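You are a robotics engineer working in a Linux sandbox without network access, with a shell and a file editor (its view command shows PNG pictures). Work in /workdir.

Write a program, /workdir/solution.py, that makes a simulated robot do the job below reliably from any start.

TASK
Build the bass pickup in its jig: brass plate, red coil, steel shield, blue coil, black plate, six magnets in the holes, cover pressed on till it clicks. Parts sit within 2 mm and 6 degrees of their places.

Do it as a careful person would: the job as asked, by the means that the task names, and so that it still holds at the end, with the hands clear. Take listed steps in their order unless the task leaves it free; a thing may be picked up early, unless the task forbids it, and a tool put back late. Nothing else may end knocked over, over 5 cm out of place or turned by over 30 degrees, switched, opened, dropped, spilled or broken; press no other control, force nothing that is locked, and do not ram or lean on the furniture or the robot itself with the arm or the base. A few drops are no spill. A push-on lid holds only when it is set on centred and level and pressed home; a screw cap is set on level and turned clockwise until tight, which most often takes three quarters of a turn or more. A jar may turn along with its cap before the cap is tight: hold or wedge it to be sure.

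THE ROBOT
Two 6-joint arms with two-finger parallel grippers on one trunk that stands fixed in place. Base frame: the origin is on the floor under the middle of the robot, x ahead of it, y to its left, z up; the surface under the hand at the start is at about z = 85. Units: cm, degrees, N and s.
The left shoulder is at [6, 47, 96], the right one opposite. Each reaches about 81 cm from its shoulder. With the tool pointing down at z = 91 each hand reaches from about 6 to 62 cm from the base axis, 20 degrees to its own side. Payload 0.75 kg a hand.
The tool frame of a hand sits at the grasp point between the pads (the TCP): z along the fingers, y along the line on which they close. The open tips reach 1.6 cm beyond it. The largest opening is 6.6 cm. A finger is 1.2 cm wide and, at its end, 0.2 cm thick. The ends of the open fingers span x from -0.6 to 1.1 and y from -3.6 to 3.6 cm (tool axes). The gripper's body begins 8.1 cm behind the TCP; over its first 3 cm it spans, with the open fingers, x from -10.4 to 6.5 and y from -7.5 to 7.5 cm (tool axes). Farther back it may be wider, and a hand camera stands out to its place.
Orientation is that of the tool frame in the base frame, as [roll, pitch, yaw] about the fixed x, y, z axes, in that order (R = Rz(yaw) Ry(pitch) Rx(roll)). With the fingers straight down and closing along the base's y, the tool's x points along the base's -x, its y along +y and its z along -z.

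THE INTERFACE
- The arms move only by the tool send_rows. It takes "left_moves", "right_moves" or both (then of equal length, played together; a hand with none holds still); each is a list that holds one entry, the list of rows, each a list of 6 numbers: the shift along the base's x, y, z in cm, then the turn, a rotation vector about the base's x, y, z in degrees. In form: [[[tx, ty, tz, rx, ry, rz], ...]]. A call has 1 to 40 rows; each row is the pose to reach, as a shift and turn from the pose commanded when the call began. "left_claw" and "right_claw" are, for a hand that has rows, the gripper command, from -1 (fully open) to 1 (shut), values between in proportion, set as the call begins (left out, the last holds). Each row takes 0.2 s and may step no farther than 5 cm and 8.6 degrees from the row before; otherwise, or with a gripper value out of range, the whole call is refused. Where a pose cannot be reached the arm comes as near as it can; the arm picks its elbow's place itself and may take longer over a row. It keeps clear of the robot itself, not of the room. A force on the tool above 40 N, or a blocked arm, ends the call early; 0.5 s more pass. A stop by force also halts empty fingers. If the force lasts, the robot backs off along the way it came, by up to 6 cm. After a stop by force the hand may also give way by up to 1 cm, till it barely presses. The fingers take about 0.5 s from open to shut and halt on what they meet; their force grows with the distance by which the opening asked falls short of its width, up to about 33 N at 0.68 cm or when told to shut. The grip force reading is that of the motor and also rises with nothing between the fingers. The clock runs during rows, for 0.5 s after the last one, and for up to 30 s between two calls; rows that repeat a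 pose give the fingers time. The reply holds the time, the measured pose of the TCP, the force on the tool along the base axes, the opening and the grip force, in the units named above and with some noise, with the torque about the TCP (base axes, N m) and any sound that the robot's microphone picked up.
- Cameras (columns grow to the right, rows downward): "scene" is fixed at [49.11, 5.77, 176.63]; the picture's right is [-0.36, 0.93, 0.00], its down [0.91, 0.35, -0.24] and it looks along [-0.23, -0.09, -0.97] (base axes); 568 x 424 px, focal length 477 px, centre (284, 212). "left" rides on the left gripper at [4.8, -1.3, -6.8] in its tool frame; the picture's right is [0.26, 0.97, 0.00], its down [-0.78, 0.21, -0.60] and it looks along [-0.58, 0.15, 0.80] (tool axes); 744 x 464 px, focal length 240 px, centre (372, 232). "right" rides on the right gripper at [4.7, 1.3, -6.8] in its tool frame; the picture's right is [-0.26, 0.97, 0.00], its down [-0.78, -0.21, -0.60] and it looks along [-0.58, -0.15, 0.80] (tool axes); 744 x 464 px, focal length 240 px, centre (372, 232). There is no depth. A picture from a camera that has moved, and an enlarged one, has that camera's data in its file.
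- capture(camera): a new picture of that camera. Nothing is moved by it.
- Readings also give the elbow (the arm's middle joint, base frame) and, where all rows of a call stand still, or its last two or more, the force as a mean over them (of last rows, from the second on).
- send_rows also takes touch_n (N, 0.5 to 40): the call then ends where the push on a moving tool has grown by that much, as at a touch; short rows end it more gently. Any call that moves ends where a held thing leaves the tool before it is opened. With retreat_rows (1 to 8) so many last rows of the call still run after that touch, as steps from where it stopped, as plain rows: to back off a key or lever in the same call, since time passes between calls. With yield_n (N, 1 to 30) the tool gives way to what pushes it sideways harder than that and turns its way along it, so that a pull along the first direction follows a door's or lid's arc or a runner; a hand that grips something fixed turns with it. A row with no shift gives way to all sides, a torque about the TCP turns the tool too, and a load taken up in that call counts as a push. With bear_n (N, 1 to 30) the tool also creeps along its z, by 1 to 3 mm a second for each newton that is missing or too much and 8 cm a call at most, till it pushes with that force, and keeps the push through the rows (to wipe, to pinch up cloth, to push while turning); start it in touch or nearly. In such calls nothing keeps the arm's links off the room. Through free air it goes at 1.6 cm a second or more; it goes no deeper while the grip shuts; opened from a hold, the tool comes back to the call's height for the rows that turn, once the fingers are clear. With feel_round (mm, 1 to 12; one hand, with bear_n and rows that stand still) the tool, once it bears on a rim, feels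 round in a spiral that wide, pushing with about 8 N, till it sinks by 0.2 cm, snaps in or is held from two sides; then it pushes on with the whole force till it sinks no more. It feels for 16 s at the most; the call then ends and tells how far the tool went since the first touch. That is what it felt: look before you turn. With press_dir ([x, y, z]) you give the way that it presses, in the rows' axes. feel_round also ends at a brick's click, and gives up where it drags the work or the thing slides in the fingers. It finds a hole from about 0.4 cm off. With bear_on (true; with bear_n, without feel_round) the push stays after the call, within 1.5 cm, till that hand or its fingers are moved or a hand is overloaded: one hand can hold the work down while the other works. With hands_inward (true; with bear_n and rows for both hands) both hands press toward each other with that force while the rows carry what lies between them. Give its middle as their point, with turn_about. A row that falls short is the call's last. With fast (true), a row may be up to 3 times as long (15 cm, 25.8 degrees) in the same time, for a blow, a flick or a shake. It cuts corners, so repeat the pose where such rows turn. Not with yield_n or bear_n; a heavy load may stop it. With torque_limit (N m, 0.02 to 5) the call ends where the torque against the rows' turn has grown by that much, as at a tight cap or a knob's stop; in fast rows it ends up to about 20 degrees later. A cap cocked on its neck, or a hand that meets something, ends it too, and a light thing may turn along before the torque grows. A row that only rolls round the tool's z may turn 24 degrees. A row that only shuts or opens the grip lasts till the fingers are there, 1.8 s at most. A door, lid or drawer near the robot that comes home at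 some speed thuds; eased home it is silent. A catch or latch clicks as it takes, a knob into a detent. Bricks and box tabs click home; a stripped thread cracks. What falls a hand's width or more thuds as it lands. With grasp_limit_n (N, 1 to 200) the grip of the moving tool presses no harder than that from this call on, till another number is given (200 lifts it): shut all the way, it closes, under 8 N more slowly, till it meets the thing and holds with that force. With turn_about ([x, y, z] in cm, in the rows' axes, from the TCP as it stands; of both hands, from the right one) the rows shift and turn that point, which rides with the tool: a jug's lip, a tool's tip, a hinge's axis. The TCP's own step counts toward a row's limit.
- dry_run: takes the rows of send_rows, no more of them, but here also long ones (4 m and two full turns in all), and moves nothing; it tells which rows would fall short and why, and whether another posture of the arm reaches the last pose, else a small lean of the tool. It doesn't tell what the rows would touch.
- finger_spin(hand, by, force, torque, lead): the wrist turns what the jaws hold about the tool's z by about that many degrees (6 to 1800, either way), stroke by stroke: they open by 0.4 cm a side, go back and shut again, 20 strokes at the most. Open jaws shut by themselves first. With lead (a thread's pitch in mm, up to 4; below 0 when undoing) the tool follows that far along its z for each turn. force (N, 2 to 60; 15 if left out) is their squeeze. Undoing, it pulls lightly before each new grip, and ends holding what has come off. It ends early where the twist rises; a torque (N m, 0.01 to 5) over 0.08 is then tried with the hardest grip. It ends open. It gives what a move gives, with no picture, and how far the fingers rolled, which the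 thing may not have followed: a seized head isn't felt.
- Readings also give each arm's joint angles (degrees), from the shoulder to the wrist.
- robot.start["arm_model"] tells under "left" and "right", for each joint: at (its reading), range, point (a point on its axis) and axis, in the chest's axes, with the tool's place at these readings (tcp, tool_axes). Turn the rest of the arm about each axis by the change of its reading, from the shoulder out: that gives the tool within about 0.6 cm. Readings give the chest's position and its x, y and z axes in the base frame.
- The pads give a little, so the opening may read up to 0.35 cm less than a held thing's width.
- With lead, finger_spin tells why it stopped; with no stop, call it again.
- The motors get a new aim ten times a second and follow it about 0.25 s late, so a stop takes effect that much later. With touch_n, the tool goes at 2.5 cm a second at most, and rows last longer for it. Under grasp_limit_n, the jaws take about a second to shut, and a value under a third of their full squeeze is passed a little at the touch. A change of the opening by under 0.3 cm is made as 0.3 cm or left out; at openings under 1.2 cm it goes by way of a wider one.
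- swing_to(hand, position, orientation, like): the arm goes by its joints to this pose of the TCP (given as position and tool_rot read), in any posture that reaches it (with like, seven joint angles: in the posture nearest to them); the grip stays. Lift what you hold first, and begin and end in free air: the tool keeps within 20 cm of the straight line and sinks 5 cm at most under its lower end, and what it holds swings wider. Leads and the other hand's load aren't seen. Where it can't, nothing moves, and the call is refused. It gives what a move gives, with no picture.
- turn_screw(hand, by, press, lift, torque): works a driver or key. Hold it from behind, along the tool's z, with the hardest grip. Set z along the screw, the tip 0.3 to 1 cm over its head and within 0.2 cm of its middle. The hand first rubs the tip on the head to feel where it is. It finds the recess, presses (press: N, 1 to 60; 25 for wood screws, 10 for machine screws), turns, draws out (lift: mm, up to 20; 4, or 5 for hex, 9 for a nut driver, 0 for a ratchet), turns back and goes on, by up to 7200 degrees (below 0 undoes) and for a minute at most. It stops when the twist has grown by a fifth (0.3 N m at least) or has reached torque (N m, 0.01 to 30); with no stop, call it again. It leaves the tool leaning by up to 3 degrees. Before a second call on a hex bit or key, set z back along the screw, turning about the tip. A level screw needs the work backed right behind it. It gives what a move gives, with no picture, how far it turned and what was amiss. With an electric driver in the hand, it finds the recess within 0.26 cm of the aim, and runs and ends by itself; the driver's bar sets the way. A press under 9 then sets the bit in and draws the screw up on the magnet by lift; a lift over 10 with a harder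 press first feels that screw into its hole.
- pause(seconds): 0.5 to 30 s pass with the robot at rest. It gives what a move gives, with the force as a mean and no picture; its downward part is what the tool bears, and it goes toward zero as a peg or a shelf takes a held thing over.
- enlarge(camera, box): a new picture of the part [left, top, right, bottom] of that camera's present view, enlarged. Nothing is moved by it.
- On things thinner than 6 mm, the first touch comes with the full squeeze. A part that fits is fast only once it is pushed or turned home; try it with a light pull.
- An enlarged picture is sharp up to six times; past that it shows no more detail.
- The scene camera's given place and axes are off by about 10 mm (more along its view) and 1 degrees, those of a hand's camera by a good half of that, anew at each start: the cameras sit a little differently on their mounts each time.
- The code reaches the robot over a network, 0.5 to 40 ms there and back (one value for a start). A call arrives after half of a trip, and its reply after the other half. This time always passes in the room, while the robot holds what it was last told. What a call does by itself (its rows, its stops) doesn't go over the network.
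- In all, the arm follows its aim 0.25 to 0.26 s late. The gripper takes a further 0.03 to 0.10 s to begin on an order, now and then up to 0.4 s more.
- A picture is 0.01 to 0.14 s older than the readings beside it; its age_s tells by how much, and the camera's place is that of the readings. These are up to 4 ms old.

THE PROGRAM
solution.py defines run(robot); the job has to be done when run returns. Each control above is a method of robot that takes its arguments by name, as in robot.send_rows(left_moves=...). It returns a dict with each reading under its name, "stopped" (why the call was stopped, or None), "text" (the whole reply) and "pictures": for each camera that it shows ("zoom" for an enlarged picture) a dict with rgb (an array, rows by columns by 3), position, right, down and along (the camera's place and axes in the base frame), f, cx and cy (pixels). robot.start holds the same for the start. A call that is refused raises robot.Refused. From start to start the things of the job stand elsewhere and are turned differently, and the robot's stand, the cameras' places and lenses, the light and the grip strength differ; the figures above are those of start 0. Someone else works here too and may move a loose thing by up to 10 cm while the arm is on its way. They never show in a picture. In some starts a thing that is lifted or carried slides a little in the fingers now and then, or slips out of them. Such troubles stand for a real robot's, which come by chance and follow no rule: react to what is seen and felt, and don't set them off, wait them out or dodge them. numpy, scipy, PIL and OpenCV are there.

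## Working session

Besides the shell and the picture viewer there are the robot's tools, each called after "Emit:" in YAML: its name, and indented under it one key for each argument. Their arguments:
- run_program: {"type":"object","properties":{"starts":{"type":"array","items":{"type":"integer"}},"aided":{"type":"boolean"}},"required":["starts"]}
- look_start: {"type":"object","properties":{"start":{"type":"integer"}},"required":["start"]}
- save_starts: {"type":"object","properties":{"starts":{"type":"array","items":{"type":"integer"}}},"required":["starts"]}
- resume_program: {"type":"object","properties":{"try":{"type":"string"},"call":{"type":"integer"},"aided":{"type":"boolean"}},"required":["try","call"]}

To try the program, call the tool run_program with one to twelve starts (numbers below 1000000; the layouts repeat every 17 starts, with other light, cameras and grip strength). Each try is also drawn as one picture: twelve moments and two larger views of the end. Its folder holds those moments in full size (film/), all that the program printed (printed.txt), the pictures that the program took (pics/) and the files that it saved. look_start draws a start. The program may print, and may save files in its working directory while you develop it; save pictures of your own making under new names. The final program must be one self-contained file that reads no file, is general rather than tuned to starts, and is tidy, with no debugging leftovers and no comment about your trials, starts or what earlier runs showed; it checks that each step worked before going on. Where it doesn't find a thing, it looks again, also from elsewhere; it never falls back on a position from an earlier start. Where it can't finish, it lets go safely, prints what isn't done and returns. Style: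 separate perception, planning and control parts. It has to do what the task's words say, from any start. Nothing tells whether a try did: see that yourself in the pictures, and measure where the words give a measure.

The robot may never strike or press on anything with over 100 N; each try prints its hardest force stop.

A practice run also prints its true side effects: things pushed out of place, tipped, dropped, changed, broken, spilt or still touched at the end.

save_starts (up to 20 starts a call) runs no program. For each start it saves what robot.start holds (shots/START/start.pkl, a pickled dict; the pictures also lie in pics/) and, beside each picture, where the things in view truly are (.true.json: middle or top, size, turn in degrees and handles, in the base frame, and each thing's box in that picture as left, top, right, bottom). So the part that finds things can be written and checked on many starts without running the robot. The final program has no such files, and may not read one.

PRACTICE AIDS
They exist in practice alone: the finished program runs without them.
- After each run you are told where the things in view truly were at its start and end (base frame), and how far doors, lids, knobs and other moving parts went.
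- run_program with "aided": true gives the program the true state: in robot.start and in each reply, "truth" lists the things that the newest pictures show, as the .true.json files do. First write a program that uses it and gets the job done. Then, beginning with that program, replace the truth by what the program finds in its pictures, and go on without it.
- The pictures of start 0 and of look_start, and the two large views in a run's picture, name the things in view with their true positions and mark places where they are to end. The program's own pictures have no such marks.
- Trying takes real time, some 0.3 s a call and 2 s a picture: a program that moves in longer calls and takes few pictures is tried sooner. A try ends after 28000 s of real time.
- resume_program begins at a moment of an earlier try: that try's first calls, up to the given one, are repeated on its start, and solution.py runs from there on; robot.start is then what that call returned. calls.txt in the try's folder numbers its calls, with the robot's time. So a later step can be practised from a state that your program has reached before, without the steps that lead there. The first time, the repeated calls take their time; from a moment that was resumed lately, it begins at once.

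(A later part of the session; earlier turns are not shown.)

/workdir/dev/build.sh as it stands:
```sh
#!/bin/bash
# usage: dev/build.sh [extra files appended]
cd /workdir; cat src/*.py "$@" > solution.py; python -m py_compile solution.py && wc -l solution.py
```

Emit:
run_program:
  starts: [136,137,138,139,140,141,142,143,144,145,146,147]
  aided: false

```text
start 136: the program ran to its end; ended at 540 s after 406 calls; force stops 0; side effects: none; picture: runs/031_start136/film.png
truly, at the start (base frame, cm): brass plate middle [48.1, 5.5, 87.7], turned 1.0 degrees; red coil middle [48.2, -7.3, 86.8], turned 1.0 degrees; steel shield middle [48.3, -13.5, 86.4], turned 1.0 degrees; blue coil middle [48.1, 11.9, 86.8], turned 1.0 degrees; black plate middle [48.2, -1.1, 86.4], turned 1.0 degrees; pole magnet middle [33.2, -12.6, 86.9], turned -90.0 degrees; pole magnet middle [33.2, -16.6, 86.9], turned -90.0 degrees; pole magnet middle [33.2, -20.6, 86.9], turned -90.0 degrees; pole magnet middle [37.0, -12.6, 86.9], turned -90.0 degrees; pole magnet middle [37.0, -16.6, 86.9], turned -90.0 degrees; pole magnet middle [37.0, -20.6, 86.9], turned -90.0 degrees; pickup cover middle [48.0, 18.5, 87.6], turned 1.0 degrees; magnet rack middle [35.1, -16.6, 85.7], turned -90.0 degrees; pickup parts rack middle [48.1, 2.3, 85.6], turned -89.0 degrees; felt buffing block middle [63.0, -13.0, 86.5], turned -78.0 degrees; wax tin lid middle [65.0, -23.0, 87.9], turned -90.0 degrees
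truly, at the end (base frame, cm): brass plate middle [34.6, 4.0, 87.8], turned -90.0 degrees; black plate middle [34.6, 4.0, 89.2], turned 90.0 degrees; pole magnet middle [34.6, 8.2, 88.3], turned -78.0 degrees; pole magnet middle [34.6, 4.8, 88.3], turned -75.0 degrees; pole magnet middle [34.6, -0.3, 88.3], turned -83.0 degrees; pole magnet middle [34.6, 6.5, 88.3], turned -73.0 degrees; pole magnet middle [34.6, 3.1, 88.3], turned -73.0 degrees; pole magnet middle [34.6, 1.4, 88.3], turned -72.0 degrees; pickup cover middle [34.6, 4.0, 88.3], turned -90.0 degrees; magnet rack middle [34.9, -16.9, 85.7], turned -90.0 degrees
c403 The pickup is built.
 bra:o red:o ste:o blu:o bla:o mag:o mag:o mag:o mag:o mag:xo mag:o cov:o

start 137: the program ran to its end; ended at 552 s after 414 calls; force stops 0; side effects: none; picture: runs/031_start137/film.png
truly, at the start (base frame, cm): brass plate middle [47.8, 1.3, 87.7], turned -2.0 degrees; red coil middle [47.4, -11.5, 86.8], turned -2.0 degrees; steel shield middle [47.1, -17.7, 86.4], turned -2.0 degrees; blue coil middle [48.1, 7.7, 86.8], turned -2.0 degrees; black plate middle [47.6, -5.3, 86.4], turned -2.0 degrees; pole magnet middle [31.3, -19.0, 86.9], turned -80.0 degrees; pole magnet middle [31.9, -23.0, 86.9], turned -80.0 degrees; pole magnet middle [32.6, -26.9, 86.9], turned -80.0 degrees; pole magnet middle [35.0, -18.4, 86.9], turned -80.0 degrees; pole magnet middle [35.7, -22.3, 86.9], turned -80.0 degrees; pole magnet middle [36.3, -26.3, 86.9], turned -80.0 degrees; pickup cover middle [48.3, 14.3, 87.6], turned -2.0 degrees; magnet rack middle [33.8, -22.7, 85.7], turned -80.0 degrees; pickup parts rack middle [47.7, -1.9, 85.6], turned -92.0 degrees; felt buffing block middle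 [63.0, -23.0, 86.5], turned -78.0 degrees; wax tin lid middle [65.0, -33.0, 87.9], turned -90.0 degrees
truly, at the end (base frame, cm): brass plate middle [34.6, -6.0, 87.8], turned -90.0 degrees; black plate middle [34.6, -5.9, 89.2], turned 90.0 degrees; pole magnet middle [34.6, -1.7, 88.3], turned -72.0 degrees; pole magnet middle [34.6, -6.8, 88.3], turned -71.0 degrees; pole magnet middle [34.6, -10.2, 88.3], turned -60.0 degrees; pole magnet middle [34.6, -3.4, 88.3], turned -68.0 degrees; pole magnet middle [34.6, -5.1, 88.3], turned -65.0 degrees; pole magnet middle [34.6, -8.5, 88.3], turned -57.0 degrees; pickup cover middle [34.6, -6.0, 88.3], turned -90.0 degrees; magnet rack middle [33.6, -22.9, 85.7], turned -81.0 degrees; wax tin lid middle [65.0, -33.0, 87.9], turned -90.0 degrees; wax tin middle [65.0, -33.0, 86.4], turned -90.0 degrees; felt buffing block middle [63.0, -23.0, 86.5], turned -78.0 degrees
c411 The pickup is built.
 bra:o red:o ste:o blu:xo bla:o mag:o mag:o mag:o mag:o mag:o mag:o cov:o

start 138: the program ran to its end; ended at 528 s after 386 calls; force stops 0; side effects: none; picture: runs/031_start138/film.png
truly, at the start (base frame, cm): brass plate middle [41.7, 6.0, 87.7], turned 0.0 degrees; red coil middle [41.7, -6.8, 86.8], turned 0.0 degrees; steel shield middle [41.8, -13.0, 86.4], turned 0.0 degrees; blue coil middle [41.6, 12.4, 86.8], turned 0.0 degrees; black plate middle [41.7, -0.6, 86.4], turned 0.0 degrees; pole magnet middle [26.6, -9.2, 86.9], turned -93.0 degrees; pole magnet middle [26.4, -13.2, 86.9], turned -93.0 degrees; pole magnet middle [26.2, -17.2, 86.9], turned -93.0 degrees; pole magnet middle [30.4, -9.4, 86.9], turned -93.0 degrees; pole magnet middle [30.2, -13.4, 86.9], turned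 -93.0 degrees; pole magnet middle [30.0, -17.4, 86.9], turned -93.0 degrees; pickup cover middle [41.6, 19.0, 87.6], turned 0.0 degrees; magnet rack middle [28.3, -13.3, 85.7], turned -93.0 degrees; pickup parts rack middle [41.7, 2.8, 85.6], turned -90.0 degrees; felt buffing block middle [58.0, -13.0, 86.5], turned -78.0 degrees; wax tin lid middle [60.0, -23.0, 87.9], turned -90.0 degrees
truly, at the end (base frame, cm): brass plate middle [29.6, 4.0, 87.8], turned -90.0 degrees; black plate middle [29.6, 4.0, 89.2], turned 90.0 degrees; pole magnet middle [29.6, 8.2, 88.3], turned -77.0 degrees; pole magnet middle [29.6, 4.8, 88.3], turned -97.0 degrees; pole magnet middle [29.6, 1.4, 88.3], turned -64.0 degrees; pole magnet middle [29.6, 6.5, 88.3], turned -85.0 degrees; pole magnet middle [29.6, 3.1, 88.3], turned -80.0 degrees; pole magnet middle [29.6, -0.3, 88.3], turned -74.0 degrees; pickup cover middle [29.6, 4.0, 88.3], turned -90.0 degrees; magnet rack middle [28.0, -13.7, 85.7], turned -93.0 degrees; wax tin lid middle [60.0, -23.0, 87.9], turned -90.0 degrees; wax tin middle [60.0, -23.0, 86.4], turned -90.0 degrees
c383 The pickup is built.
 bra:o red:o ste:o blu:o bla:o mag:o mag:o mag:o mag:o mag:o mag:o cov:o

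start 139: the program ran to its end; ended at 602 s after 438 calls; force stops 0; side effects: none; picture: runs/031_start139/film.png
truly, at the start (base frame, cm): brass plate middle [47.4, 5.8, 87.7], turned 1.0 degrees; red coil middle [47.6, -7.0, 86.8], turned 1.0 degrees; steel shield middle [47.6, -13.2, 86.4], turned 1.0 degrees; blue coil middle [47.4, 12.2, 86.8], turned 1.0 degrees; black plate middle [47.5, -0.8, 86.4], turned 1.0 degrees; pole magnet middle [32.2, -9.9, 86.9], turned -81.0 degrees; pole magnet middle [32.8, -13.8, 86.9], turned -81.0 degrees; pole magnet middle [33.4, -17.8, 86.9], turned -81.0 degrees; pole magnet middle [36.0, -9.3, 86.9], turned -81.0 degrees; pole magnet middle [36.6, -13.3, 86.9], turned -81.0 degrees; pole magnet middle [37.2, -17.2, 86.9], turned -81.0 degrees; pickup cover middle [47.3, 18.8, 87.6], turned 1.0 degrees; magnet rack middle [34.7, -13.6, 85.7], turned -81.0 degrees; pickup parts rack middle [47.5, 2.6, 85.6], turned -89.0 degrees; felt buffing block middle [63.0, -8.0, 86.5], turned -78.0 degrees; wax tin lid middle [65.0, -18.0, 87.9], turned -90.0 degrees
truly, at the end (base frame, cm): brass plate middle [34.6, 9.0, 87.8], turned -90.0 degrees; black plate middle [34.6, 9.0, 89.2], turned 90.0 degrees; pole magnet middle [34.6, 11.5, 88.3], turned -65.0 degrees; pole magnet middle [34.6, 8.1, 88.3], turned -68.0 degrees; pole magnet middle [34.6, 4.7, 88.3], turned -72.0 degrees; pole magnet middle [34.6, 13.2, 88.3], turned -69.0 degrees; pole magnet middle [34.6, 9.8, 88.3], turned -65.0 degrees; pole magnet middle [34.6, 6.4, 88.3], turned -63.0 degrees; pickup cover middle [34.6, 9.0, 88.3], turned -90.0 degrees; magnet rack middle [34.5, -13.6, 85.7], turned -82.0 degrees
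truly, parts that move: sixth string tuning key turns from 0 (shut) to 360 (open) degrees: 0 at the start, 0 to 0 on the way, 0 at the end
c435 The pickup is built.
 bra:o red:o ste:o blu:o bla:o mag:o mag:o mag:xo mag:o mag:o mag:o cov:o

start 140: the program ran to its end; ended at 523 s after 384 calls; force stops 0; side effects: none; picture: runs/031_start140/film.png
truly, at the start (base frame, cm): brass plate middle [47.5, 6.2, 87.7], turned -2.0 degrees; red coil middle [47.0, -6.6, 86.8], turned -2.0 degrees; steel shield middle [46.8, -12.7, 86.4], turned -2.0 degrees; blue coil middle [47.7, 12.6, 86.8], turned -2.0 degrees; black plate middle [47.2, -0.4, 86.4], turned -2.0 degrees; pole magnet middle [31.4, -19.5, 86.9], turned -94.0 degrees; pole magnet middle [31.2, -23.5, 86.9], turned -94.0 degrees; pole magnet middle [30.9, -27.5, 86.9], turned -94.0 degrees; pole magnet middle [35.2, -19.7, 86.9], turned -94.0 degrees; pole magnet middle [35.0, -23.7, 86.9], turned -94.0 degrees; pole magnet middle [34.7, -27.7, 86.9], turned -94.0 degrees; pickup cover middle [48.0, 19.2, 87.6], turned -2.0 degrees; magnet rack middle [33.1, -23.6, 85.7], turned -94.0 degrees; pickup parts rack middle [47.4, 3.0, 85.6], turned -92.0 degrees; wax tin lid middle [65.0, -28.0, 87.9], turned -90.0 degrees; felt buffing block middle [63.0, -18.0, 86.5], turned -78.0 degrees
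truly, at the end (base frame, cm): brass plate middle [34.6, -1.0, 87.8], turned -90.0 degrees; black plate middle [34.6, -1.0, 89.2], turned -90.0 degrees; pole magnet middle [34.5, 3.3, 88.3], turned -82.0 degrees; pole magnet middle [34.6, -0.1, 88.3], turned -68.0 degrees; pole magnet middle [34.6, -3.5, 88.3], turned -85.0 degrees; pole magnet middle [34.6, 1.6, 88.3], turned -76.0 degrees; pole magnet middle [34.6, -1.8, 88.3], turned -71.0 degrees; pole magnet middle [34.6, -5.2, 88.3], turned -73.0 degrees; pickup cover middle [34.6, -1.0, 88.3], turned -90.0 degrees; magnet rack middle [33.0, -23.7, 85.7], turned -93.0 degrees
c381 The pickup is built.
 bra:o red:o ste:o blu:o bla:o mag:o mag:o mag:o mag:o mag:o mag:o cov:o

start 141: the program ran to its end; ended at 552 s after 400 calls; force stops 0; side effects: none; picture: runs/031_start141/film.png
truly, at the start (base frame, cm): brass plate middle [42.4, 1.9, 87.7], turned -1.0 degrees; red coil middle [42.2, -10.9, 86.8], turned -1.0 degrees; steel shield middle [42.1, -17.1, 86.4], turned -1.0 degrees; blue coil middle [42.5, 8.3, 86.8], turned -1.0 degrees; black plate middle [42.3, -4.7, 86.4], turned -1.0 degrees; pole magnet middle [28.1, -16.1, 86.9], turned -105.0 degrees; pole magnet middle [27.1, -19.9, 86.9], turned -105.0 degrees; pole magnet middle [26.0, -23.8, 86.9], turned -105.0 degrees; pole magnet middle [31.8, -17.0, 86.9], turned -105.0 degrees; pole magnet middle [30.7, -20.9, 86.9], turned -105.0 degrees; pole magnet middle [29.7, -24.8, 86.9], turned -105.0 degrees; pickup cover middle [42.6, 14.9, 87.6], turned -1.0 degrees; magnet rack middle [28.9, -20.4, 85.7], turned -105.0 degrees; pickup parts rack middle [42.3, -1.3, 85.6], turned -91.0 degrees; felt buffing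 block middle [58.0, -18.0, 86.5], turned -78.0 degrees; wax tin lid middle [60.0, -28.0, 87.9], turned -90.0 degrees
truly, at the end (base frame, cm): brass plate middle [29.6, -1.0, 87.8], turned -90.0 degrees; black plate middle [29.6, -1.0, 89.2], turned 90.0 degrees; pole magnet middle [29.6, 3.3, 88.3], turned -95.0 degrees; pole magnet middle [29.6, -0.1, 88.3], turned -94.0 degrees; pole magnet middle [29.6, -3.5, 88.3], turned -100.0 degrees; pole magnet middle [29.6, 1.6, 88.3], turned -89.0 degrees; pole magnet middle [29.6, -1.8, 88.3], turned -92.0 degrees; pole magnet middle [29.6, -5.2, 88.3], turned -90.0 degrees; pickup cover middle [29.6, -1.0, 88.3], turned -90.0 degrees; magnet rack middle [28.7, -20.7, 85.7], turned -105.0 degrees; wax tin lid middle [60.0, -28.0, 87.9], turned -90.0 degrees; wax tin middle [60.0, -28.0, 86.4], turned -90.0 degrees; felt buffing block middle [58.0, -18.0, 86.5], turned -78.0 degrees
c397 The pickup is built.
 bra:o red:o ste:o blu:o bla:o mag:o mag:o mag:o mag:o mag:o mag:o cov:o

start 142: the program ran to its end; ended at 558 s after 425 calls; force stops 0; side effects: none; picture: runs/031_start142/film.png
truly, at the start (base frame, cm): brass plate middle [47.4, 0.6, 87.7], turned -1.0 degrees; red coil middle [47.1, -12.2, 86.8], turned -1.0 degrees; steel shield middle [47.0, -18.4, 86.4], turned -1.0 degrees; blue coil middle [47.5, 7.0, 86.8], turned -1.0 degrees; black plate middle [47.2, -6.0, 86.4], turned -1.0 degrees; pole magnet middle [33.1, -14.3, 86.9], turned -97.0 degrees; pole magnet middle [32.6, -18.2, 86.9], turned -97.0 degrees; pole magnet middle [32.1, -22.2, 86.9], turned -97.0 degrees; pole magnet middle [36.9, -14.7, 86.9], turned -97.0 degrees; pole magnet middle [36.4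, -18.7, 86.9], turned -97.0 degrees; pole magnet middle [35.9, -22.7, 86.9], turned -97.0 degrees; pickup cover middle [47.6, 13.6, 87.6], turned -1.0 degrees; magnet rack middle [34.5, -18.5, 85.7], turned -97.0 degrees; pickup parts rack middle [47.3, -2.6, 85.6], turned -91.0 degrees; felt buffing block middle [63.0, -18.0, 86.5], turned -78.0 degrees; sanding block middle [63.0, -6.0, 86.5], turned -10.0 degrees
truly, at the end (base frame, cm): brass plate middle [34.6, -1.0, 87.8], turned -90.0 degrees; black plate middle [34.6, -0.9, 89.2], turned 90.0 degrees; pole magnet middle [34.6, 3.3, 88.3], turned -89.0 degrees; pole magnet middle [34.6, -0.1, 88.3], turned -83.0 degrees; pole magnet middle [34.6, -3.5, 88.3], turned -81.0 degrees; pole magnet middle [34.6, 1.6, 88.3], turned -86.0 degrees; pole magnet middle [34.6, -1.8, 88.3], turned -77.0 degrees; pole magnet middle [34.6, -5.2, 88.3], turned -78.0 degrees; pickup cover middle [34.6, -1.0, 88.3], turned -90.0 degrees; magnet rack middle [34.3, -18.7, 85.7], turned -95.0 degrees
c422 The pickup is built.
 bra:o red:o ste:o blu:o bla:o mag:o mag:o mag:o mag:o mag:o mag:o cov:o

start 143: the program ran to its end; ended at 541 s after 408 calls; force stops 0; side effects: none; picture: runs/031_start143/film.png
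truly, at the start (base frame, cm): brass plate middle [42.8, 16.9, 87.7], turned 2.0 degrees; red coil middle [43.2, 4.1, 86.8], turned 2.0 degrees; steel shield middle [43.5, -2.1, 86.4], turned 2.0 degrees; blue coil middle [42.6, 23.3, 86.8], turned 2.0 degrees; black plate middle [43.0, 10.3, 86.4], turned 2.0 degrees; pole magnet middle [27.4, -8.0, 86.9], turned -89.0 degrees; pole magnet middle [27.5, -12.0, 86.9], turned -89.0 degrees; pole magnet middle [27.5, -16.0, 86.9], turned -89.0 degrees; pole magnet middle [31.2, -7.9, 86.9], turned -89.0 degrees; pole magnet middle [31.3, -11.9, 86.9], turned -89.0 degrees; pole magnet middle [31.3, -15.9, 86.9], turned -89.0 degrees; pickup cover middle [42.4, 29.9, 87.6], turned 2.0 degrees; magnet rack middle [29.4, -12.0, 85.7], turned -89.0 degrees; pickup parts rack middle [42.9, 13.7, 85.6], turned -88.0 degrees; felt buffing block middle [58.0, -8.0, 86.5], turned -78.0 degrees; sanding block middle [58.0, 4.0, 86.5], turned -10.0 degrees
truly, at the end (base frame, cm): brass plate middle [29.6, 9.0, 87.8], turned -90.0 degrees; black plate middle [29.6, 8.9, 89.2], turned -90.0 degrees; pole magnet middle [29.6, 11.5, 88.3], turned -73.0 degrees; pole magnet middle [29.6, 8.1, 88.3], turned -77.0 degrees; pole magnet middle [29.7, 4.7, 88.3], turned -81.0 degrees; pole magnet middle [29.6, 13.2, 88.3], turned -71.0 degrees; pole magnet middle [29.6, 9.8, 88.3], turned -79.0 degrees; pole magnet middle [29.6, 6.4, 88.3], turned -81.0 degrees; pickup cover middle [29.6, 9.0, 88.3], turned -90.0 degrees; magnet rack middle [29.1, -12.2, 85.7], turned -89.0 degrees; pickup parts rack middle [42.9, 13.7, 85.6], turned -88.0 degrees
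c405 The pickup is built.
 bra:o red:o ste:o blu:o bla:o mag:o mag:o mag:o mag:o mag:o mag:o cov:o

start 144: the program ran to its end; ended at 560 s after 419 calls; force stops 0; side effects: none; picture: runs/031_start144/film.png
truly, at the start (base frame, cm): brass plate middle [47.4, 6.8, 87.7], turned 0.0 degrees; red coil middle [47.3, -6.0, 86.8], turned 0.0 degrees; steel shield middle [47.3, -12.2, 86.4], turned 0.0 degrees; blue coil middle [47.4, 13.2, 86.8], turned 0.0 degrees; black plate middle [47.3, 0.2, 86.4], turned 0.0 degrees; pole magnet middle [32.5, -3.9, 86.9], turned -94.0 degrees; pole magnet middle [32.2, -7.9, 86.9], turned -94.0 degrees; pole magnet middle [31.9, -11.9, 86.9], turned -94.0 degrees; pole magnet middle [36.3, -4.2, 86.9], turned -94.0 degrees; pole magnet middle [36.0, -8.2, 86.9], turned -94.0 degrees; pole magnet middle [35.7, -12.2, 86.9], turned -94.0 degrees; pickup cover middle [47.5, 19.8, 87.6], turned 0.0 degrees; magnet rack middle [34.1, -8.1, 85.7], turned -94.0 degrees; pickup parts rack middle [47.4, 3.6, 85.6], turned -90.0 degrees; felt buffing block middle [63.0, -8.0, 86.5], turned -78.0 degrees; sanding block middle [63.0, 4.0, 86.5], turned -10.0 degrees
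truly, at the end (base frame, cm): black plate middle [34.6, 8.9, 89.2], turned -90.0 degrees; pole magnet middle [34.6, 13.2, 88.3], turned -80.0 degrees; pole magnet middle [34.6, 9.8, 88.3], turned -84.0 degrees; pole magnet middle [34.6, 6.4, 88.3], turned -93.0 degrees; pole magnet middle [34.6, 11.5, 88.3], turned -85.0 degrees; pole magnet middle [34.6, 8.1, 88.3], turned -95.0 degrees; pole magnet middle [34.6, 4.7, 88.3], turned -83.0 degrees; pickup cover middle [34.6, 9.0, 88.3], turned -89.0 degrees; magnet rack middle [34.1, -8.3, 85.7], turned -96.0 degrees
c416 The pickup is built.
 bra:o red:o ste:xo blu:o bla:o mag:o mag:o mag:o mag:o mag:o mag:o cov:o

start 145: the program ran to its end; ended at 524 s after 402 calls; force stops 0; side effects: none; picture: runs/031_start145/film.png
truly, at the start (base frame, cm): brass plate middle [47.8, 8.0, 87.7], turned -1.0 degrees; red coil middle [47.6, -4.8, 86.8], turned -1.0 degrees; steel shield middle [47.5, -11.0, 86.4], turned -1.0 degrees; blue coil middle [47.9, 14.4, 86.8], turned -1.0 degrees; black plate middle [47.7, 1.4, 86.4], turned -1.0 degrees; pole magnet middle [32.2, -6.1, 86.9], turned -91.0 degrees; pole magnet middle [32.1, -10.1, 86.9], turned -91.0 degrees; pole magnet middle [32.0, -14.1, 86.9], turned -91.0 degrees; pole magnet middle [36.0, -6.2, 86.9], turned -91.0 degrees; pole magnet middle [35.9, -10.2, 86.9], turned -91.0 degrees; pole magnet middle [35.8, -14.2, 86.9], turned -91.0 degrees; pickup cover middle [48.0, 21.0, 87.6], turned -1.0 degrees; magnet rack middle [34.0, -10.2, 85.7], turned -91.0 degrees; pickup parts rack middle [47.7, 4.8, 85.6], turned -91.0 degrees; sanding block middle [63.0, 4.0, 86.5], turned -10.0 degrees; felt buffing block middle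 [63.0, -8.0, 86.5], turned -78.0 degrees
truly, at the end (base frame, cm): brass plate middle [34.6, 9.0, 87.8], turned -90.0 degrees; black plate middle [34.6, 9.0, 89.2], turned -90.0 degrees; pole magnet middle [34.6, 13.2, 88.3], turned -81.0 degrees; pole magnet middle [34.6, 9.8, 88.3], turned -82.0 degrees; pole magnet middle [34.6, 6.4, 88.3], turned -78.0 degrees; pole magnet middle [34.6, 11.5, 88.3], turned -81.0 degrees; pole magnet middle [34.6, 8.1, 88.3], turned -78.0 degrees; pole magnet middle [34.6, 4.7, 88.3], turned -78.0 degrees; pickup cover middle [34.6, 9.0, 88.3], turned -89.0 degrees; magnet rack middle [33.9, -10.3, 85.7], turned -92.0 degrees
c399 The pickup is built.
 bra:o! red:o ste:o blu:o bla:o mag:o mag:o mag:o mag:o mag:o mag:o cov:o

start 146: the program ran to its end; ended at 552 s after 419 calls; force stops 0; side effects: none; picture: runs/031_start146/film.png
truly, at the start (base frame, cm): brass plate middle [53.0, -1.3, 87.7], turned -3.0 degrees; red coil middle [52.4, -14.1, 86.8], turned -3.0 degrees; steel shield middle [52.1, -20.3, 86.4], turned -3.0 degrees; blue coil middle [53.3, 5.1, 86.8], turned -3.0 degrees; black plate middle [52.7, -7.9, 86.4], turned -3.0 degrees; pole magnet middle [37.2, -16.0, 86.9], turned -96.0 degrees; pole magnet middle [36.8, -20.0, 86.9], turned -96.0 degrees; pole magnet middle [36.3, -24.0, 86.9], turned -96.0 degrees; pole magnet middle [41.0, -16.5, 86.9], turned -96.0 degrees; pole magnet middle [40.5, -20.4, 86.9], turned -96.0 degrees; pole magnet middle [40.1, -24.4, 86.9], turned -96.0 degrees; pickup cover middle [53.6, 11.7, 87.6], turned -3.0 degrees; magnet rack middle [38.7, -20.2, 85.7], turned -96.0 degrees; pickup parts rack middle [52.8, -4.5, 85.6], turned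 -93.0 degrees
truly, at the end (base frame, cm): brass plate middle [39.6, -1.0, 87.8], turned 90.0 degrees; black plate middle [39.6, -0.9, 89.2], turned 90.0 degrees; pole magnet middle [39.6, 3.3, 88.3], turned -84.0 degrees; pole magnet middle [39.7, -0.1, 88.3], turned -84.0 degrees; pole magnet middle [39.6, -3.5, 88.3], turned -81.0 degrees; pole magnet middle [39.6, 1.6, 88.3], turned -81.0 degrees; pole magnet middle [39.6, -1.8, 88.3], turned -83.0 degrees; pole magnet middle [39.7, -5.2, 88.3], turned -76.0 degrees; pickup cover middle [39.6, -1.0, 88.3], turned -90.0 degrees; magnet rack middle [38.4, -20.3, 85.7], turned -96.0 degrees
c416 The pickup is built.
 bra:o red:o ste:o blu:xo bla:o mag:o mag:o mag:o mag:o mag:o mag:o cov:o

start 147: the program ran to its end; ended at 601 s after 469 calls; force stops 0; side effects: none; picture: runs/031_start147/film.png
truly, at the start (base frame, cm): brass plate middle [42.2, 9.7, 87.7], turned 2.0 degrees; red coil middle [42.6, -3.1, 86.8], turned 2.0 degrees; steel shield middle [42.8, -9.3, 86.4], turned 2.0 degrees; blue coil middle [42.0, 16.1, 86.8], turned 2.0 degrees; black plate middle [42.4, 3.1, 86.4], turned 2.0 degrees; pole magnet middle [26.6, -4.5, 86.9], turned -87.0 degrees; pole magnet middle [26.8, -8.5, 86.9], turned -87.0 degrees; pole magnet middle [27.1, -12.5, 86.9], turned -87.0 degrees; pole magnet middle [30.4, -4.3, 86.9], turned -87.0 degrees; pole magnet middle [30.6, -8.3, 86.9], turned -87.0 degrees; pole magnet middle [30.8, -12.3, 86.9], turned -87.0 degrees; pickup cover middle [41.8, 22.7, 87.6], turned 2.0 degrees; magnet rack middle [28.7, -8.4, 85.7], turned -87.0 degrees; pickup parts rack middle [42.3, 6.5, 85.6], turned -88.0 degrees; sanding block middle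 [58.0, 4.0, 86.5], turned -10.0 degrees; felt buffing block middle [58.0, -8.0, 86.5], turned -78.0 degrees
truly, at the end (base frame, cm): brass plate middle [29.6, 9.0, 87.8], turned -90.0 degrees; black plate middle [29.6, 8.9, 89.2], turned -90.0 degrees; pole magnet middle [29.6, 11.5, 88.3], turned -60.0 degrees; pole magnet middle [29.6, 8.1, 88.3], turned -74.0 degrees; pole magnet middle [29.6, 4.7, 88.3], turned -80.0 degrees; pole magnet middle [29.7, 13.2, 88.3], turned -76.0 degrees; pole magnet middle [29.6, 9.8, 88.3], turned -82.0 degrees; pole magnet middle [29.6, 6.4, 88.3], turned -73.0 degrees; pickup cover middle [29.6, 9.0, 88.3], turned -90.0 degrees; magnet rack middle [28.6, -8.4, 85.7], turned -88.0 degrees; pickup parts rack middle [42.3, 6.5, 85.6], turned -88.0 degrees; wax tin lid middle [60.0, -18.0, 87.9], turned -90.0 degrees
c466 The pickup is built.
 bra:o red:o ste:o blu:o bla:o mag:o mag:xo mag:o!!!! mag:o mag:o mag:o cov:o
```

```bash
cd /workdir; grep -n -B14 -A22 -m1 'inspect False' runs/031_start147/trace.txt | cut -c1-220; grep -n -B6 -A6 -m1 'inspect False' runs/031_start145/trace.txt | cut -c1-220
```

```text
184-  sink 0.2 n=3 [-0.06 -0.    0.06 -0.49 -0.09  0.23] 
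185-  sink 0.15 n=0 [-0.06 -0.    0.06 -0.49 -0.09  0.23] 
186-  shut: opening 0.80 force 32.7
187-== insert   c287 t=376
188-  L57 c289 l ok=1 d=[-0.04 -0.03 -0.01  0.04 -0.08  0.04] jig:355/93 bla:627/84 held 112/80 [-0.04  0.01 -0.02  0.22  0.73 -0.03]
189-  settle 0.25 n=1 [-0.06  0.04 -0.14 -0.11 -0.02 -0.05] 
190-  settle 0.15 n=2 [ 0.01 -0.12  0.25 -0.52 -0.2   0.11] 
191-  L58 c293 l ok=1 d=[ 0.05  0.03 -0.02  0.08 -0.06 -0.01] jig:401/91 bla:520/69 held 108/81 [ 0.    0.01 -0.01  0.02  0.01 -0.01]
192-  settle 0.05 n=4 [ 0.   -0.02 -0.   -0.82 -0.3   0.19] 
193-  sink n=3 [-0.07  0.06  0.09  0.03  0.12  0.38] 
194-  L59 c301 l ok=1 d=[ 0.02 -0.    0.03  0.08  0.05  0.09] jig:480/91 bla:492/49 held 65/58 [-0.    0.   -0.01 -0.04 -0.01  0.02]
195-=> enter [-0.05 -0.05] 
196-  sink n=3 [-0.04  0.06  0.01  0.31  0.34  0.36] 
197-  L60 c306 l ok=1 d=[ 0.01  0.02 -0.04 -0.04 -0.1   0.  ] jig:591/92 mag:96/91 bla:492/58 moved [-0.04  1.78  0.1   0.14 -0.04 -0.01]
198:=> inspect False [-0.04  1.78  0.1   0.14 -0.04 -0.01]
199-  L61 c310 l ok=1 d=[-0.05 -0.06 -0.02 -0.02 -0.02 -0.05] jig:384/93 mag:70/87 bla:635/74 moved [-0.05 -1.63 -0.14 -0.29 -0.18  0.01]
200-=> inspect False [-0.05 -1.63 -0.14 -0.29 -0.18  0.01]
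201-  L62 c312 l ok=1 d=[ 0.    0.    0.02 -0.05 -0.03  0.04] jig:322/85 mag:57/53 bla:450/76 moved [-0.    0.06 -0.16 -0.44 -0.02 -0.  ]
202-  closer magnet 91/84 [-0.04  0.17  1.36  0.44  0.02  0.  ]
203-=> inspect False [-0.04  0.23  1.2  -0.   -0.    0.  ]
204-  L63 c314 l ok=1 d=[ 0.01  0.02 -0.05  0.09  0.08  0.  ] jig:520/92 mag:58/52 bla:495/76 moved [ 0.02  0.03  0.   -0.19  0.15  0.  ]
205-  closer magnet 86/69 [-0.24  0.09  1.2   0.19 -0.15  0.  ]
206-=> inspect False [-0.21  0.12  1.2  -0.   -0.    0.  ]
207-== press    c314 t=406
208-  shut: opening 0.00 force 24.8
209-  L64 c316 l ok=1 d=[-0.01 -0.02  0.02  0.04 -0.06  0.01] jig:378/93 bla:535/76
210-  settle 0.1 n=4 [-0.02  0.04  0.14 -0.16 -0.23  0.47] 
211-  !! c321 6 None 
212-  L65 c323 l ok=1 d=[-0.01  0.01 -0.02  0.05 -0.01 -0.04] jig:376/94 mag:75/86 bla:530/94 moved [ 0.01 -0.01  0.01  0.07  0.08 -0.  ]
213-=> inspect True [ 0.01 -0.01  0.    0.    0.   -0.  ]
214-== take magnet left tilt 12 c325 t=422
215-  L66 c327 l ok=1 d=[-0.01 -0.01 -0.13  0.28  0.07 -0.07] jig:244/94 mag:101/50 moved [-0.01 -0.01  0.    0.    0.   -0.  ]
216-  closer magnet 101/50 [0. 0. 0. 0. 0. 0.]
217-  settle 0.25 n=3 [-0.06 -0.06  0.16 -0.45 -0.39 -0.08] 
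218-  L67 c332 l ok=1 d=[ 0.05  0.05 -0.01 -0.02 -0.01 -0.07] jig:251/89 mag:132/66 moved [ 0.   -0.01  0.    0.    0.    0.  ]
219-  closer magnet 132/66 [0. 0. 0. 0. 0. 0.]
220-  settle 0.15 n=1 [ 0.1  -0.09  0.22 -0.33 -0.35  0.19] 
25-  sink n=2 [ 0.04 -0.04 -0.04 -0.34 -0.04  0.07] 
26-  L10 c50 l ok=1 d=[ 0.01 -0.    0.    0.03  0.04  0.03] jig:584/83 held 965/75 [-0.    0.01  0.03 -0.56  0.03  0.45]
27-=> enter [-0.04  0.05] 
28-  sink n=0 [ 0.03 -0.03 -0.01 -0.41  0.51  0.42] 
29-  L11 c52 l ok=1 d=[-0.01 -0.    0.01  0.02  0.01 -0.05] jig:583/93 bra:1006/68 moved [ 0.07 -0.05  0.35 -2.12 -1.3   0.47]
30-  closer brass plate 1006/68 [0. 0. 0. 0. 0. 0.]
31:=> inspect False [ 0.07 -0.05  0.35 -2.12 -1.3   0.47]
32-  L12 c56 l ok=1 d=[ 0.01  0.02  0.    0.07 -0.18  0.06] jig:669/86 bra:730/72 moved [ 0.03  0.03  0.05  0.11 -1.12  0.09]
33-=> inspect True [ 0.01  0.01  0.   -0.   -0.    0.32]
34-== take red coil right tilt 22 c57 t=95
35-  L13 c59 r ok=1 d=[0.09 0.11 0.02 0.3  0.15 0.01] red:1497/86 moved [-0.01  0.01  0.    0.    0.    0.12]
36-  settle 0.25 n=1 [ 0.02  0.   -0.07  0.11  0.18 -0.09] 
37-  L14 c62 r ok=1 d=[-0.02 -0.01 -0.02  0.07  0.01  0.04] red:1545/89 moved [ 0.   -0.    0.   -0.    0.    0.04]
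```

View /workdir/runs/031_start147/film.png

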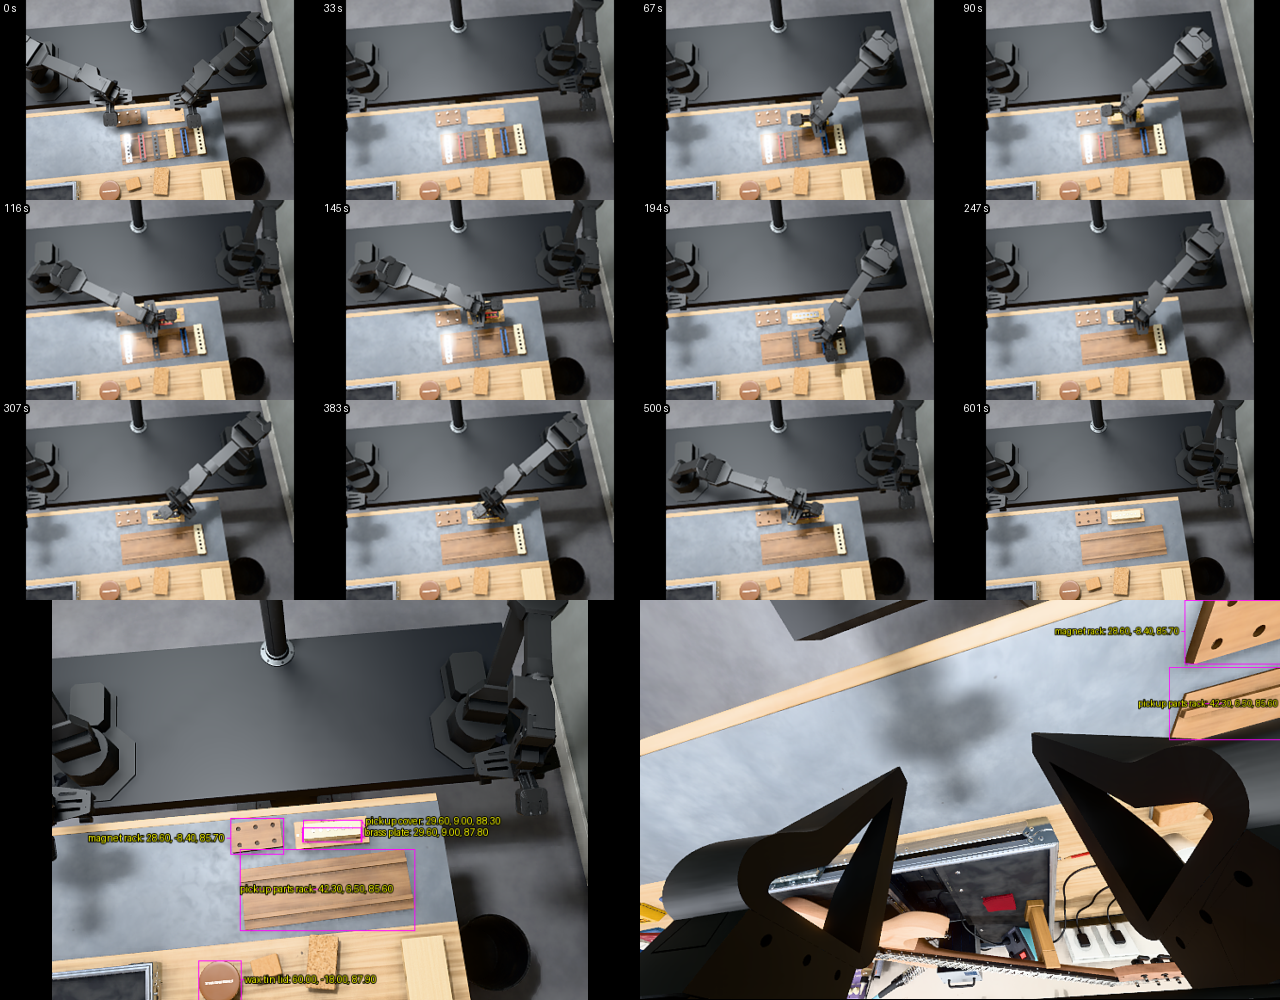

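```bash
cd /workdir && rm -rf src_bak31 && cp -r src src_bak31 && dev/build.sh && cat src/a_geo.py src/b_shapes.py
```

```text
1830 solution.py
import copy
from dataclasses import dataclass

import cv2
import numpy as np
from scipy.linalg import block_diag
from scipy.spatial.transform import Rotation


class Trouble(Exception):
    """A step did not work out."""


class Lost(Trouble):
    """The pictures do not agree with what is believed of the bench."""


class Missing(Trouble):
    def __init__(self, thing):
        super().__init__(f'the {thing.name} is not where it was')
        self.thing = thing


# ======================================================================================
# Rigid-body helpers. Poses are 4x4 matrices; lengths are in cm and angles in degrees.
# ======================================================================================

def turn(vector):
    """Rotation matrix of a rotation vector."""
    return cv2.Rodrigues(np.radians(np.asarray(vector, float)))[0]


def turn_vector(matrix):
    return Rotation.from_matrix(matrix).as_rotvec(degrees=True)


def pose(position=(0, 0, 0), rotation=None):
    result = np.eye(4)
    result[:3, 3] = position
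    if rotation is not None:
        result[:3, :3] = rotation
    return result


def flat_pose(position, yaw):
    return pose(position, turn([0, 0, yaw]))


def inverse(frame):
    rotation = frame[:3, :3].T
    return pose(-rotation @ frame[:3, 3], rotation)


def apply(frame, points):
    return np.asarray(points, float) @ frame[:3, :3].T + frame[:3, 3]


def difference(goal, frame):
    """Shift and turn, in the outer axes, that take frame to goal."""
    return np.r_[goal[:3, 3] - frame[:3, 3], turn_vector(goal[:3, :3] @ frame[:3, :3].T)]


def moved(frame, step):
    """Frame shifted and turned about its own origin, in the outer axes."""
    rotation = turn(step[3:]) @ frame[:3, :3] if len(step) > 3 else frame[:3, :3]
    return pose(frame[:3, 3] + step[:3], rotation)


def raised(frame, height):
    return moved(frame, [0, 0, height])


def yaw_of(frame):
    return np.degrees(np.arctan2(frame[1, 0], frame[0, 0]))


def lean_of(frame):
    return np.degrees(np.arccos(np.clip(frame[2, 2], -1, 1)))


def wrap(angle, period=360.0):
    return (angle + period / 2) % period - period / 2


def norm(vector):
    return float(np.linalg.norm(vector))


# ======================================================================================
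# What the things look like. A thing's frame sits in the middle of its underside, with x
# along its length and z up.
# ======================================================================================

BENCH = 85.0
SAMPLE = 0.06                       # spacing of the points along a modelled edge
PITCH = 1.7                         # of the magnet holes
HOLES = (np.arange(6) - 2.5) * PITCH
PIN_X, PIN_RADIUS, PIN_TOP = 5.6, 0.2, 2.9
JIG_TOP, FENCE, RAIL_TOP = 1.4, 0.44, 1.3
MAGNET_RADIUS, MAGNET_LENGTH = 0.485, 2.8  # as it looks: its shine spreads a little over its edges
SOCKETS = [(x, y, 0.5) for y in (-1.9, 1.9) for x in (-4.0, 0.0, 4.0)]


class Shape:
    """The edges by which a thing is recognised and the blocks with which it hides others."""

    def __init__(self, length, width, height):
        self.size = np.array([length, width, height])
        self.edges = np.zeros((0, 13))  # point, tangent, wall's normal, wall's height, trust, at foot, rounding
        self.blocks = []                # lowest and highest corner

    def add(self, points, tangents, wall, trust, foot_trust, rounding=0.0):
        """Edges that run anticlockwise round a face, with a wall of that height below."""
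        count = len(points)
        normals = np.cross(tangents, [0, 0, 1])
        top = np.c_[points, tangents, normals, np.tile([wall, trust, 0, rounding], (count, 1))]
        foot = np.c_[points - [0, 0, wall], tangents, normals, np.tile([-wall, foot_trust, 1, 0], (count, 1))]
        self.edges = np.vstack([self.edges] + [top] * (trust > 0) + [foot] * (foot_trust > 0))

    def line(self, start, end, wall=0.0, trust=1.0, foot_trust=0.0, rounding=0.0):
        """With rounding, this is the axis of a rod, whose outline shows to the right of it."""
        start, end = np.array(start, float), np.array(end, float)
        count = max(1, round(norm(end - start) / SAMPLE))
        points = start + np.outer((np.arange(count) + 0.5) / count, end - start)
        self.add(points, np.tile((end - start) / norm(end - start), (count, 1)), wall, trust, foot_trust, rounding)

    def arc(self, centre, radius, first=0, last=360, wall=0.0, trust=1.0, foot_trust=0.0):
        count = max(1, round(radius * np.radians(abs(last - first)) / SAMPLE))
        angles = np.radians(first + (last - first) * (np.arange(count) + 0.5) / count)
        outward = np.c_[np.cos(angles), np.sin(angles), np.zeros(count)]
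        tangents = np.sign(last - first) * np.cross([0, 0, 1], outward)
        self.add(np.array(centre) + radius * outward, tangents, wall, trust, foot_trust)

    def hole(self, centre, radius, wall, trust=1.0):
        self.arc(centre, radius, 360, 0, wall, trust)

    def outline(self, centre, length, width, corner=0.0, wall=0.0, trust=1.0, foot_trust=0.0):
        inset = max(corner, 0.08)
        for quarter in range(4):
            frame = flat_pose(centre, 90 * quarter)
            out, along = (length / 2, width / 2) if quarter % 2 == 0 else (width / 2, length / 2)
            self.line(*apply(frame, [[out, inset - along, 0], [out, along - inset, 0]]), wall, trust, foot_trust)
            if corner:
                middle = apply(frame, [out - corner, along - corner, 0])
                self.arc(middle, corner, 90 * quarter, 90 * quarter + 90, wall, trust, foot_trust)

    def block(self, x, y, length, width, foot, top):
        self.blocks.append([[x - length / 2, y - width / 2, foot], [x + length / 2, y + width / 2, top]])

    def post(self, x, y, radius, foot, top):
        self.line((x, y, foot), (x, y, top), rounding=radius)
        self.line((x, y, top), (x, y, foot), rounding=radius)
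        self.block(x, y, 1.7 * radius, 1.7 * radius, foot, top)


def layer_shape(height, rim, foot_trust, stripes=False):
    """The rim is as much of its side as has the colour of its top."""
    shape = Shape(12.2, 2.7, height)
    shape.outline((0, 0, height), 12.19, 2.69, 0.53, rim, foot_trust=foot_trust)
    shape.block(0, 0, 12.2, 2.7, 0, height)
    for x in HOLES:
        shape.hole((x, 0, height), 0.492, height)
    for side in (-1, 1):
        shape.hole((side * PIN_X, 0, height), 0.215, height)
        if stripes:
            shape.outline((0, side * 0.97, height), 10.41, 0.58)
    return shape


def brass_shape():
    """Its rim mirrors the light, so the chamfered tips of its pins count for more."""
    shape = Shape(13.2, 3.4, 0.5)
    shape.outline((0, 0, 0.485), 13.19, 3.39, 0, 0.47, 0.6, foot_trust=0.6)
    shape.block(0, 0, 13.2, 3.4, 0, 0.5)
    for side in (-1, 1):
        shape.post(side * PIN_X, 0, PIN_RADIUS, 0.55, PIN_TOP - 0.15)
        shape.arc((side * PIN_X, 0, PIN_TOP - 0.1), PIN_RADIUS, wall=2.3, trust=4.0, foot_trust=1.5)
        shape.arc((side * PIN_X, 0, PIN_TOP), PIN_RADIUS / 2, trust=4.0)
    return shape


def cover_shape():
    shape = Shape(13.0, 3.4, 2.7)
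    shape.outline((0, 0, 2.7), 13.03, 3.4, 0.32, 2.7, foot_trust=0.5)
    shape.block(0, 0, 13.0, 3.4, 0, 2.7)
    for x in HOLES:
        shape.hole((x, 0, 2.7), 0.517, 0.15)
    return shape


def magnet_shape():
    shape = Shape(2 * MAGNET_RADIUS, 2 * MAGNET_RADIUS, MAGNET_LENGTH)
    shape.arc((0, 0, MAGNET_LENGTH - 0.08), MAGNET_RADIUS, wall=2.7)
    shape.arc((0, 0, MAGNET_LENGTH), MAGNET_RADIUS - 0.08, trust=0.5)
    shape.arc((0, 0, MAGNET_LENGTH - 0.08), MAGNET_RADIUS, wall=MAGNET_LENGTH - 0.16, trust=0, foot_trust=1.0)
    shape.post(0, 0, MAGNET_RADIUS, 0.1, MAGNET_LENGTH - 0.1)
    return shape


def jig_shape():
    shape = Shape(17.0, 6.4, JIG_TOP)
    shape.outline((0, 0, JIG_TOP - 0.02), 17.0, 6.38, 0.12, JIG_TOP - 0.15, foot_trust=0.2)
    shape.block(0, 0, 17.0, 6.4, 0, JIG_TOP)
    for end in (-1, 1):
        shape.arc((end * 7.82, 0, JIG_TOP + 0.04), 0.333)
        for side in (-1, 1):
            for x, y, length, width in ((6.845, 1.34, 0.37, 1.57), (6.06, 1.94, 1.19, 0.37)):
                shape.outline((end * x, side * y, JIG_TOP + FENCE - 0.02), length, width, 0, FENCE, 0.3)
                shape.block(end * x, side * y, length, width, JIG_TOP, JIG_TOP + FENCE - 0.02)
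    return shape


def magnet_rack_shape():
    shape = Shape(11.6, 6.8, 1.4)
    shape.outline((0, 0, 1.4), 11.6, 6.8, 0, 1.3)
    shape.block(0, 0, 11.6, 6.8, 0, 1.4)
    return shape


SHAPES = {
    'jig': jig_shape(),
    'magnet rack': magnet_rack_shape(),
    'brass plate': brass_shape(),
    'red coil': layer_shape(1.0, 0.08, 1.0, stripes=True),
    'steel shield': layer_shape(0.2, 0.2, 0.0),
    'blue coil': layer_shape(1.0, 0.08, 1.0, stripes=True),
    'black plate': layer_shape(0.2, 0.2, 1.0),
    'cover': cover_shape(),
    'magnet': magnet_shape(),
}


def finger_shape(opening):
    """The edges of both fingers that a hand camera sees against the bench, in the tool frame."""
    shape = Shape(0, 0, 0)
    for side in (-1, 1):
        place = np.array([[0.714, 0.018, 1.6], [-0.25, 0.018, 1.6], [-1.136, 0.263, -0.9],
                          [0.714, 0.233, 1.6], [1.238, 1.294, -0.9]]) + [0, opening / 2, 0]
        place[:, 1] *= side
        for start, end, first, last in ((0, 1, 0.1, 0.9), (1, 2, 0.05, 1.4), (3, 4, 0.05, 0.85)):
            shape.line(*(place[start] + share * (place[end] - place[start]) for share in (first, last)))
    return shape


def finger_hulls(opening):
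    """For each finger, the corners of two solids that together enclose it, in the tool frame."""
    sections = [(1.66, -0.33, 0.79, -0.04, 0.3), (-0.9, -1.24, 1.33, 0.17, 1.4),
                (-2.2, -1.72, 1.55, 0.28, 1.95), (-5.5, -3.0, 2.3, 0.3, 5.8)]
    return [np.array([[x, side * (opening / 2 + y), z] for z, *spans in sections[first:first + count]
                      for x in spans[:2] for y in spans[2:]])
            for side in (-1, 1) for first, count in ((0, 3), (2, 2))]
```

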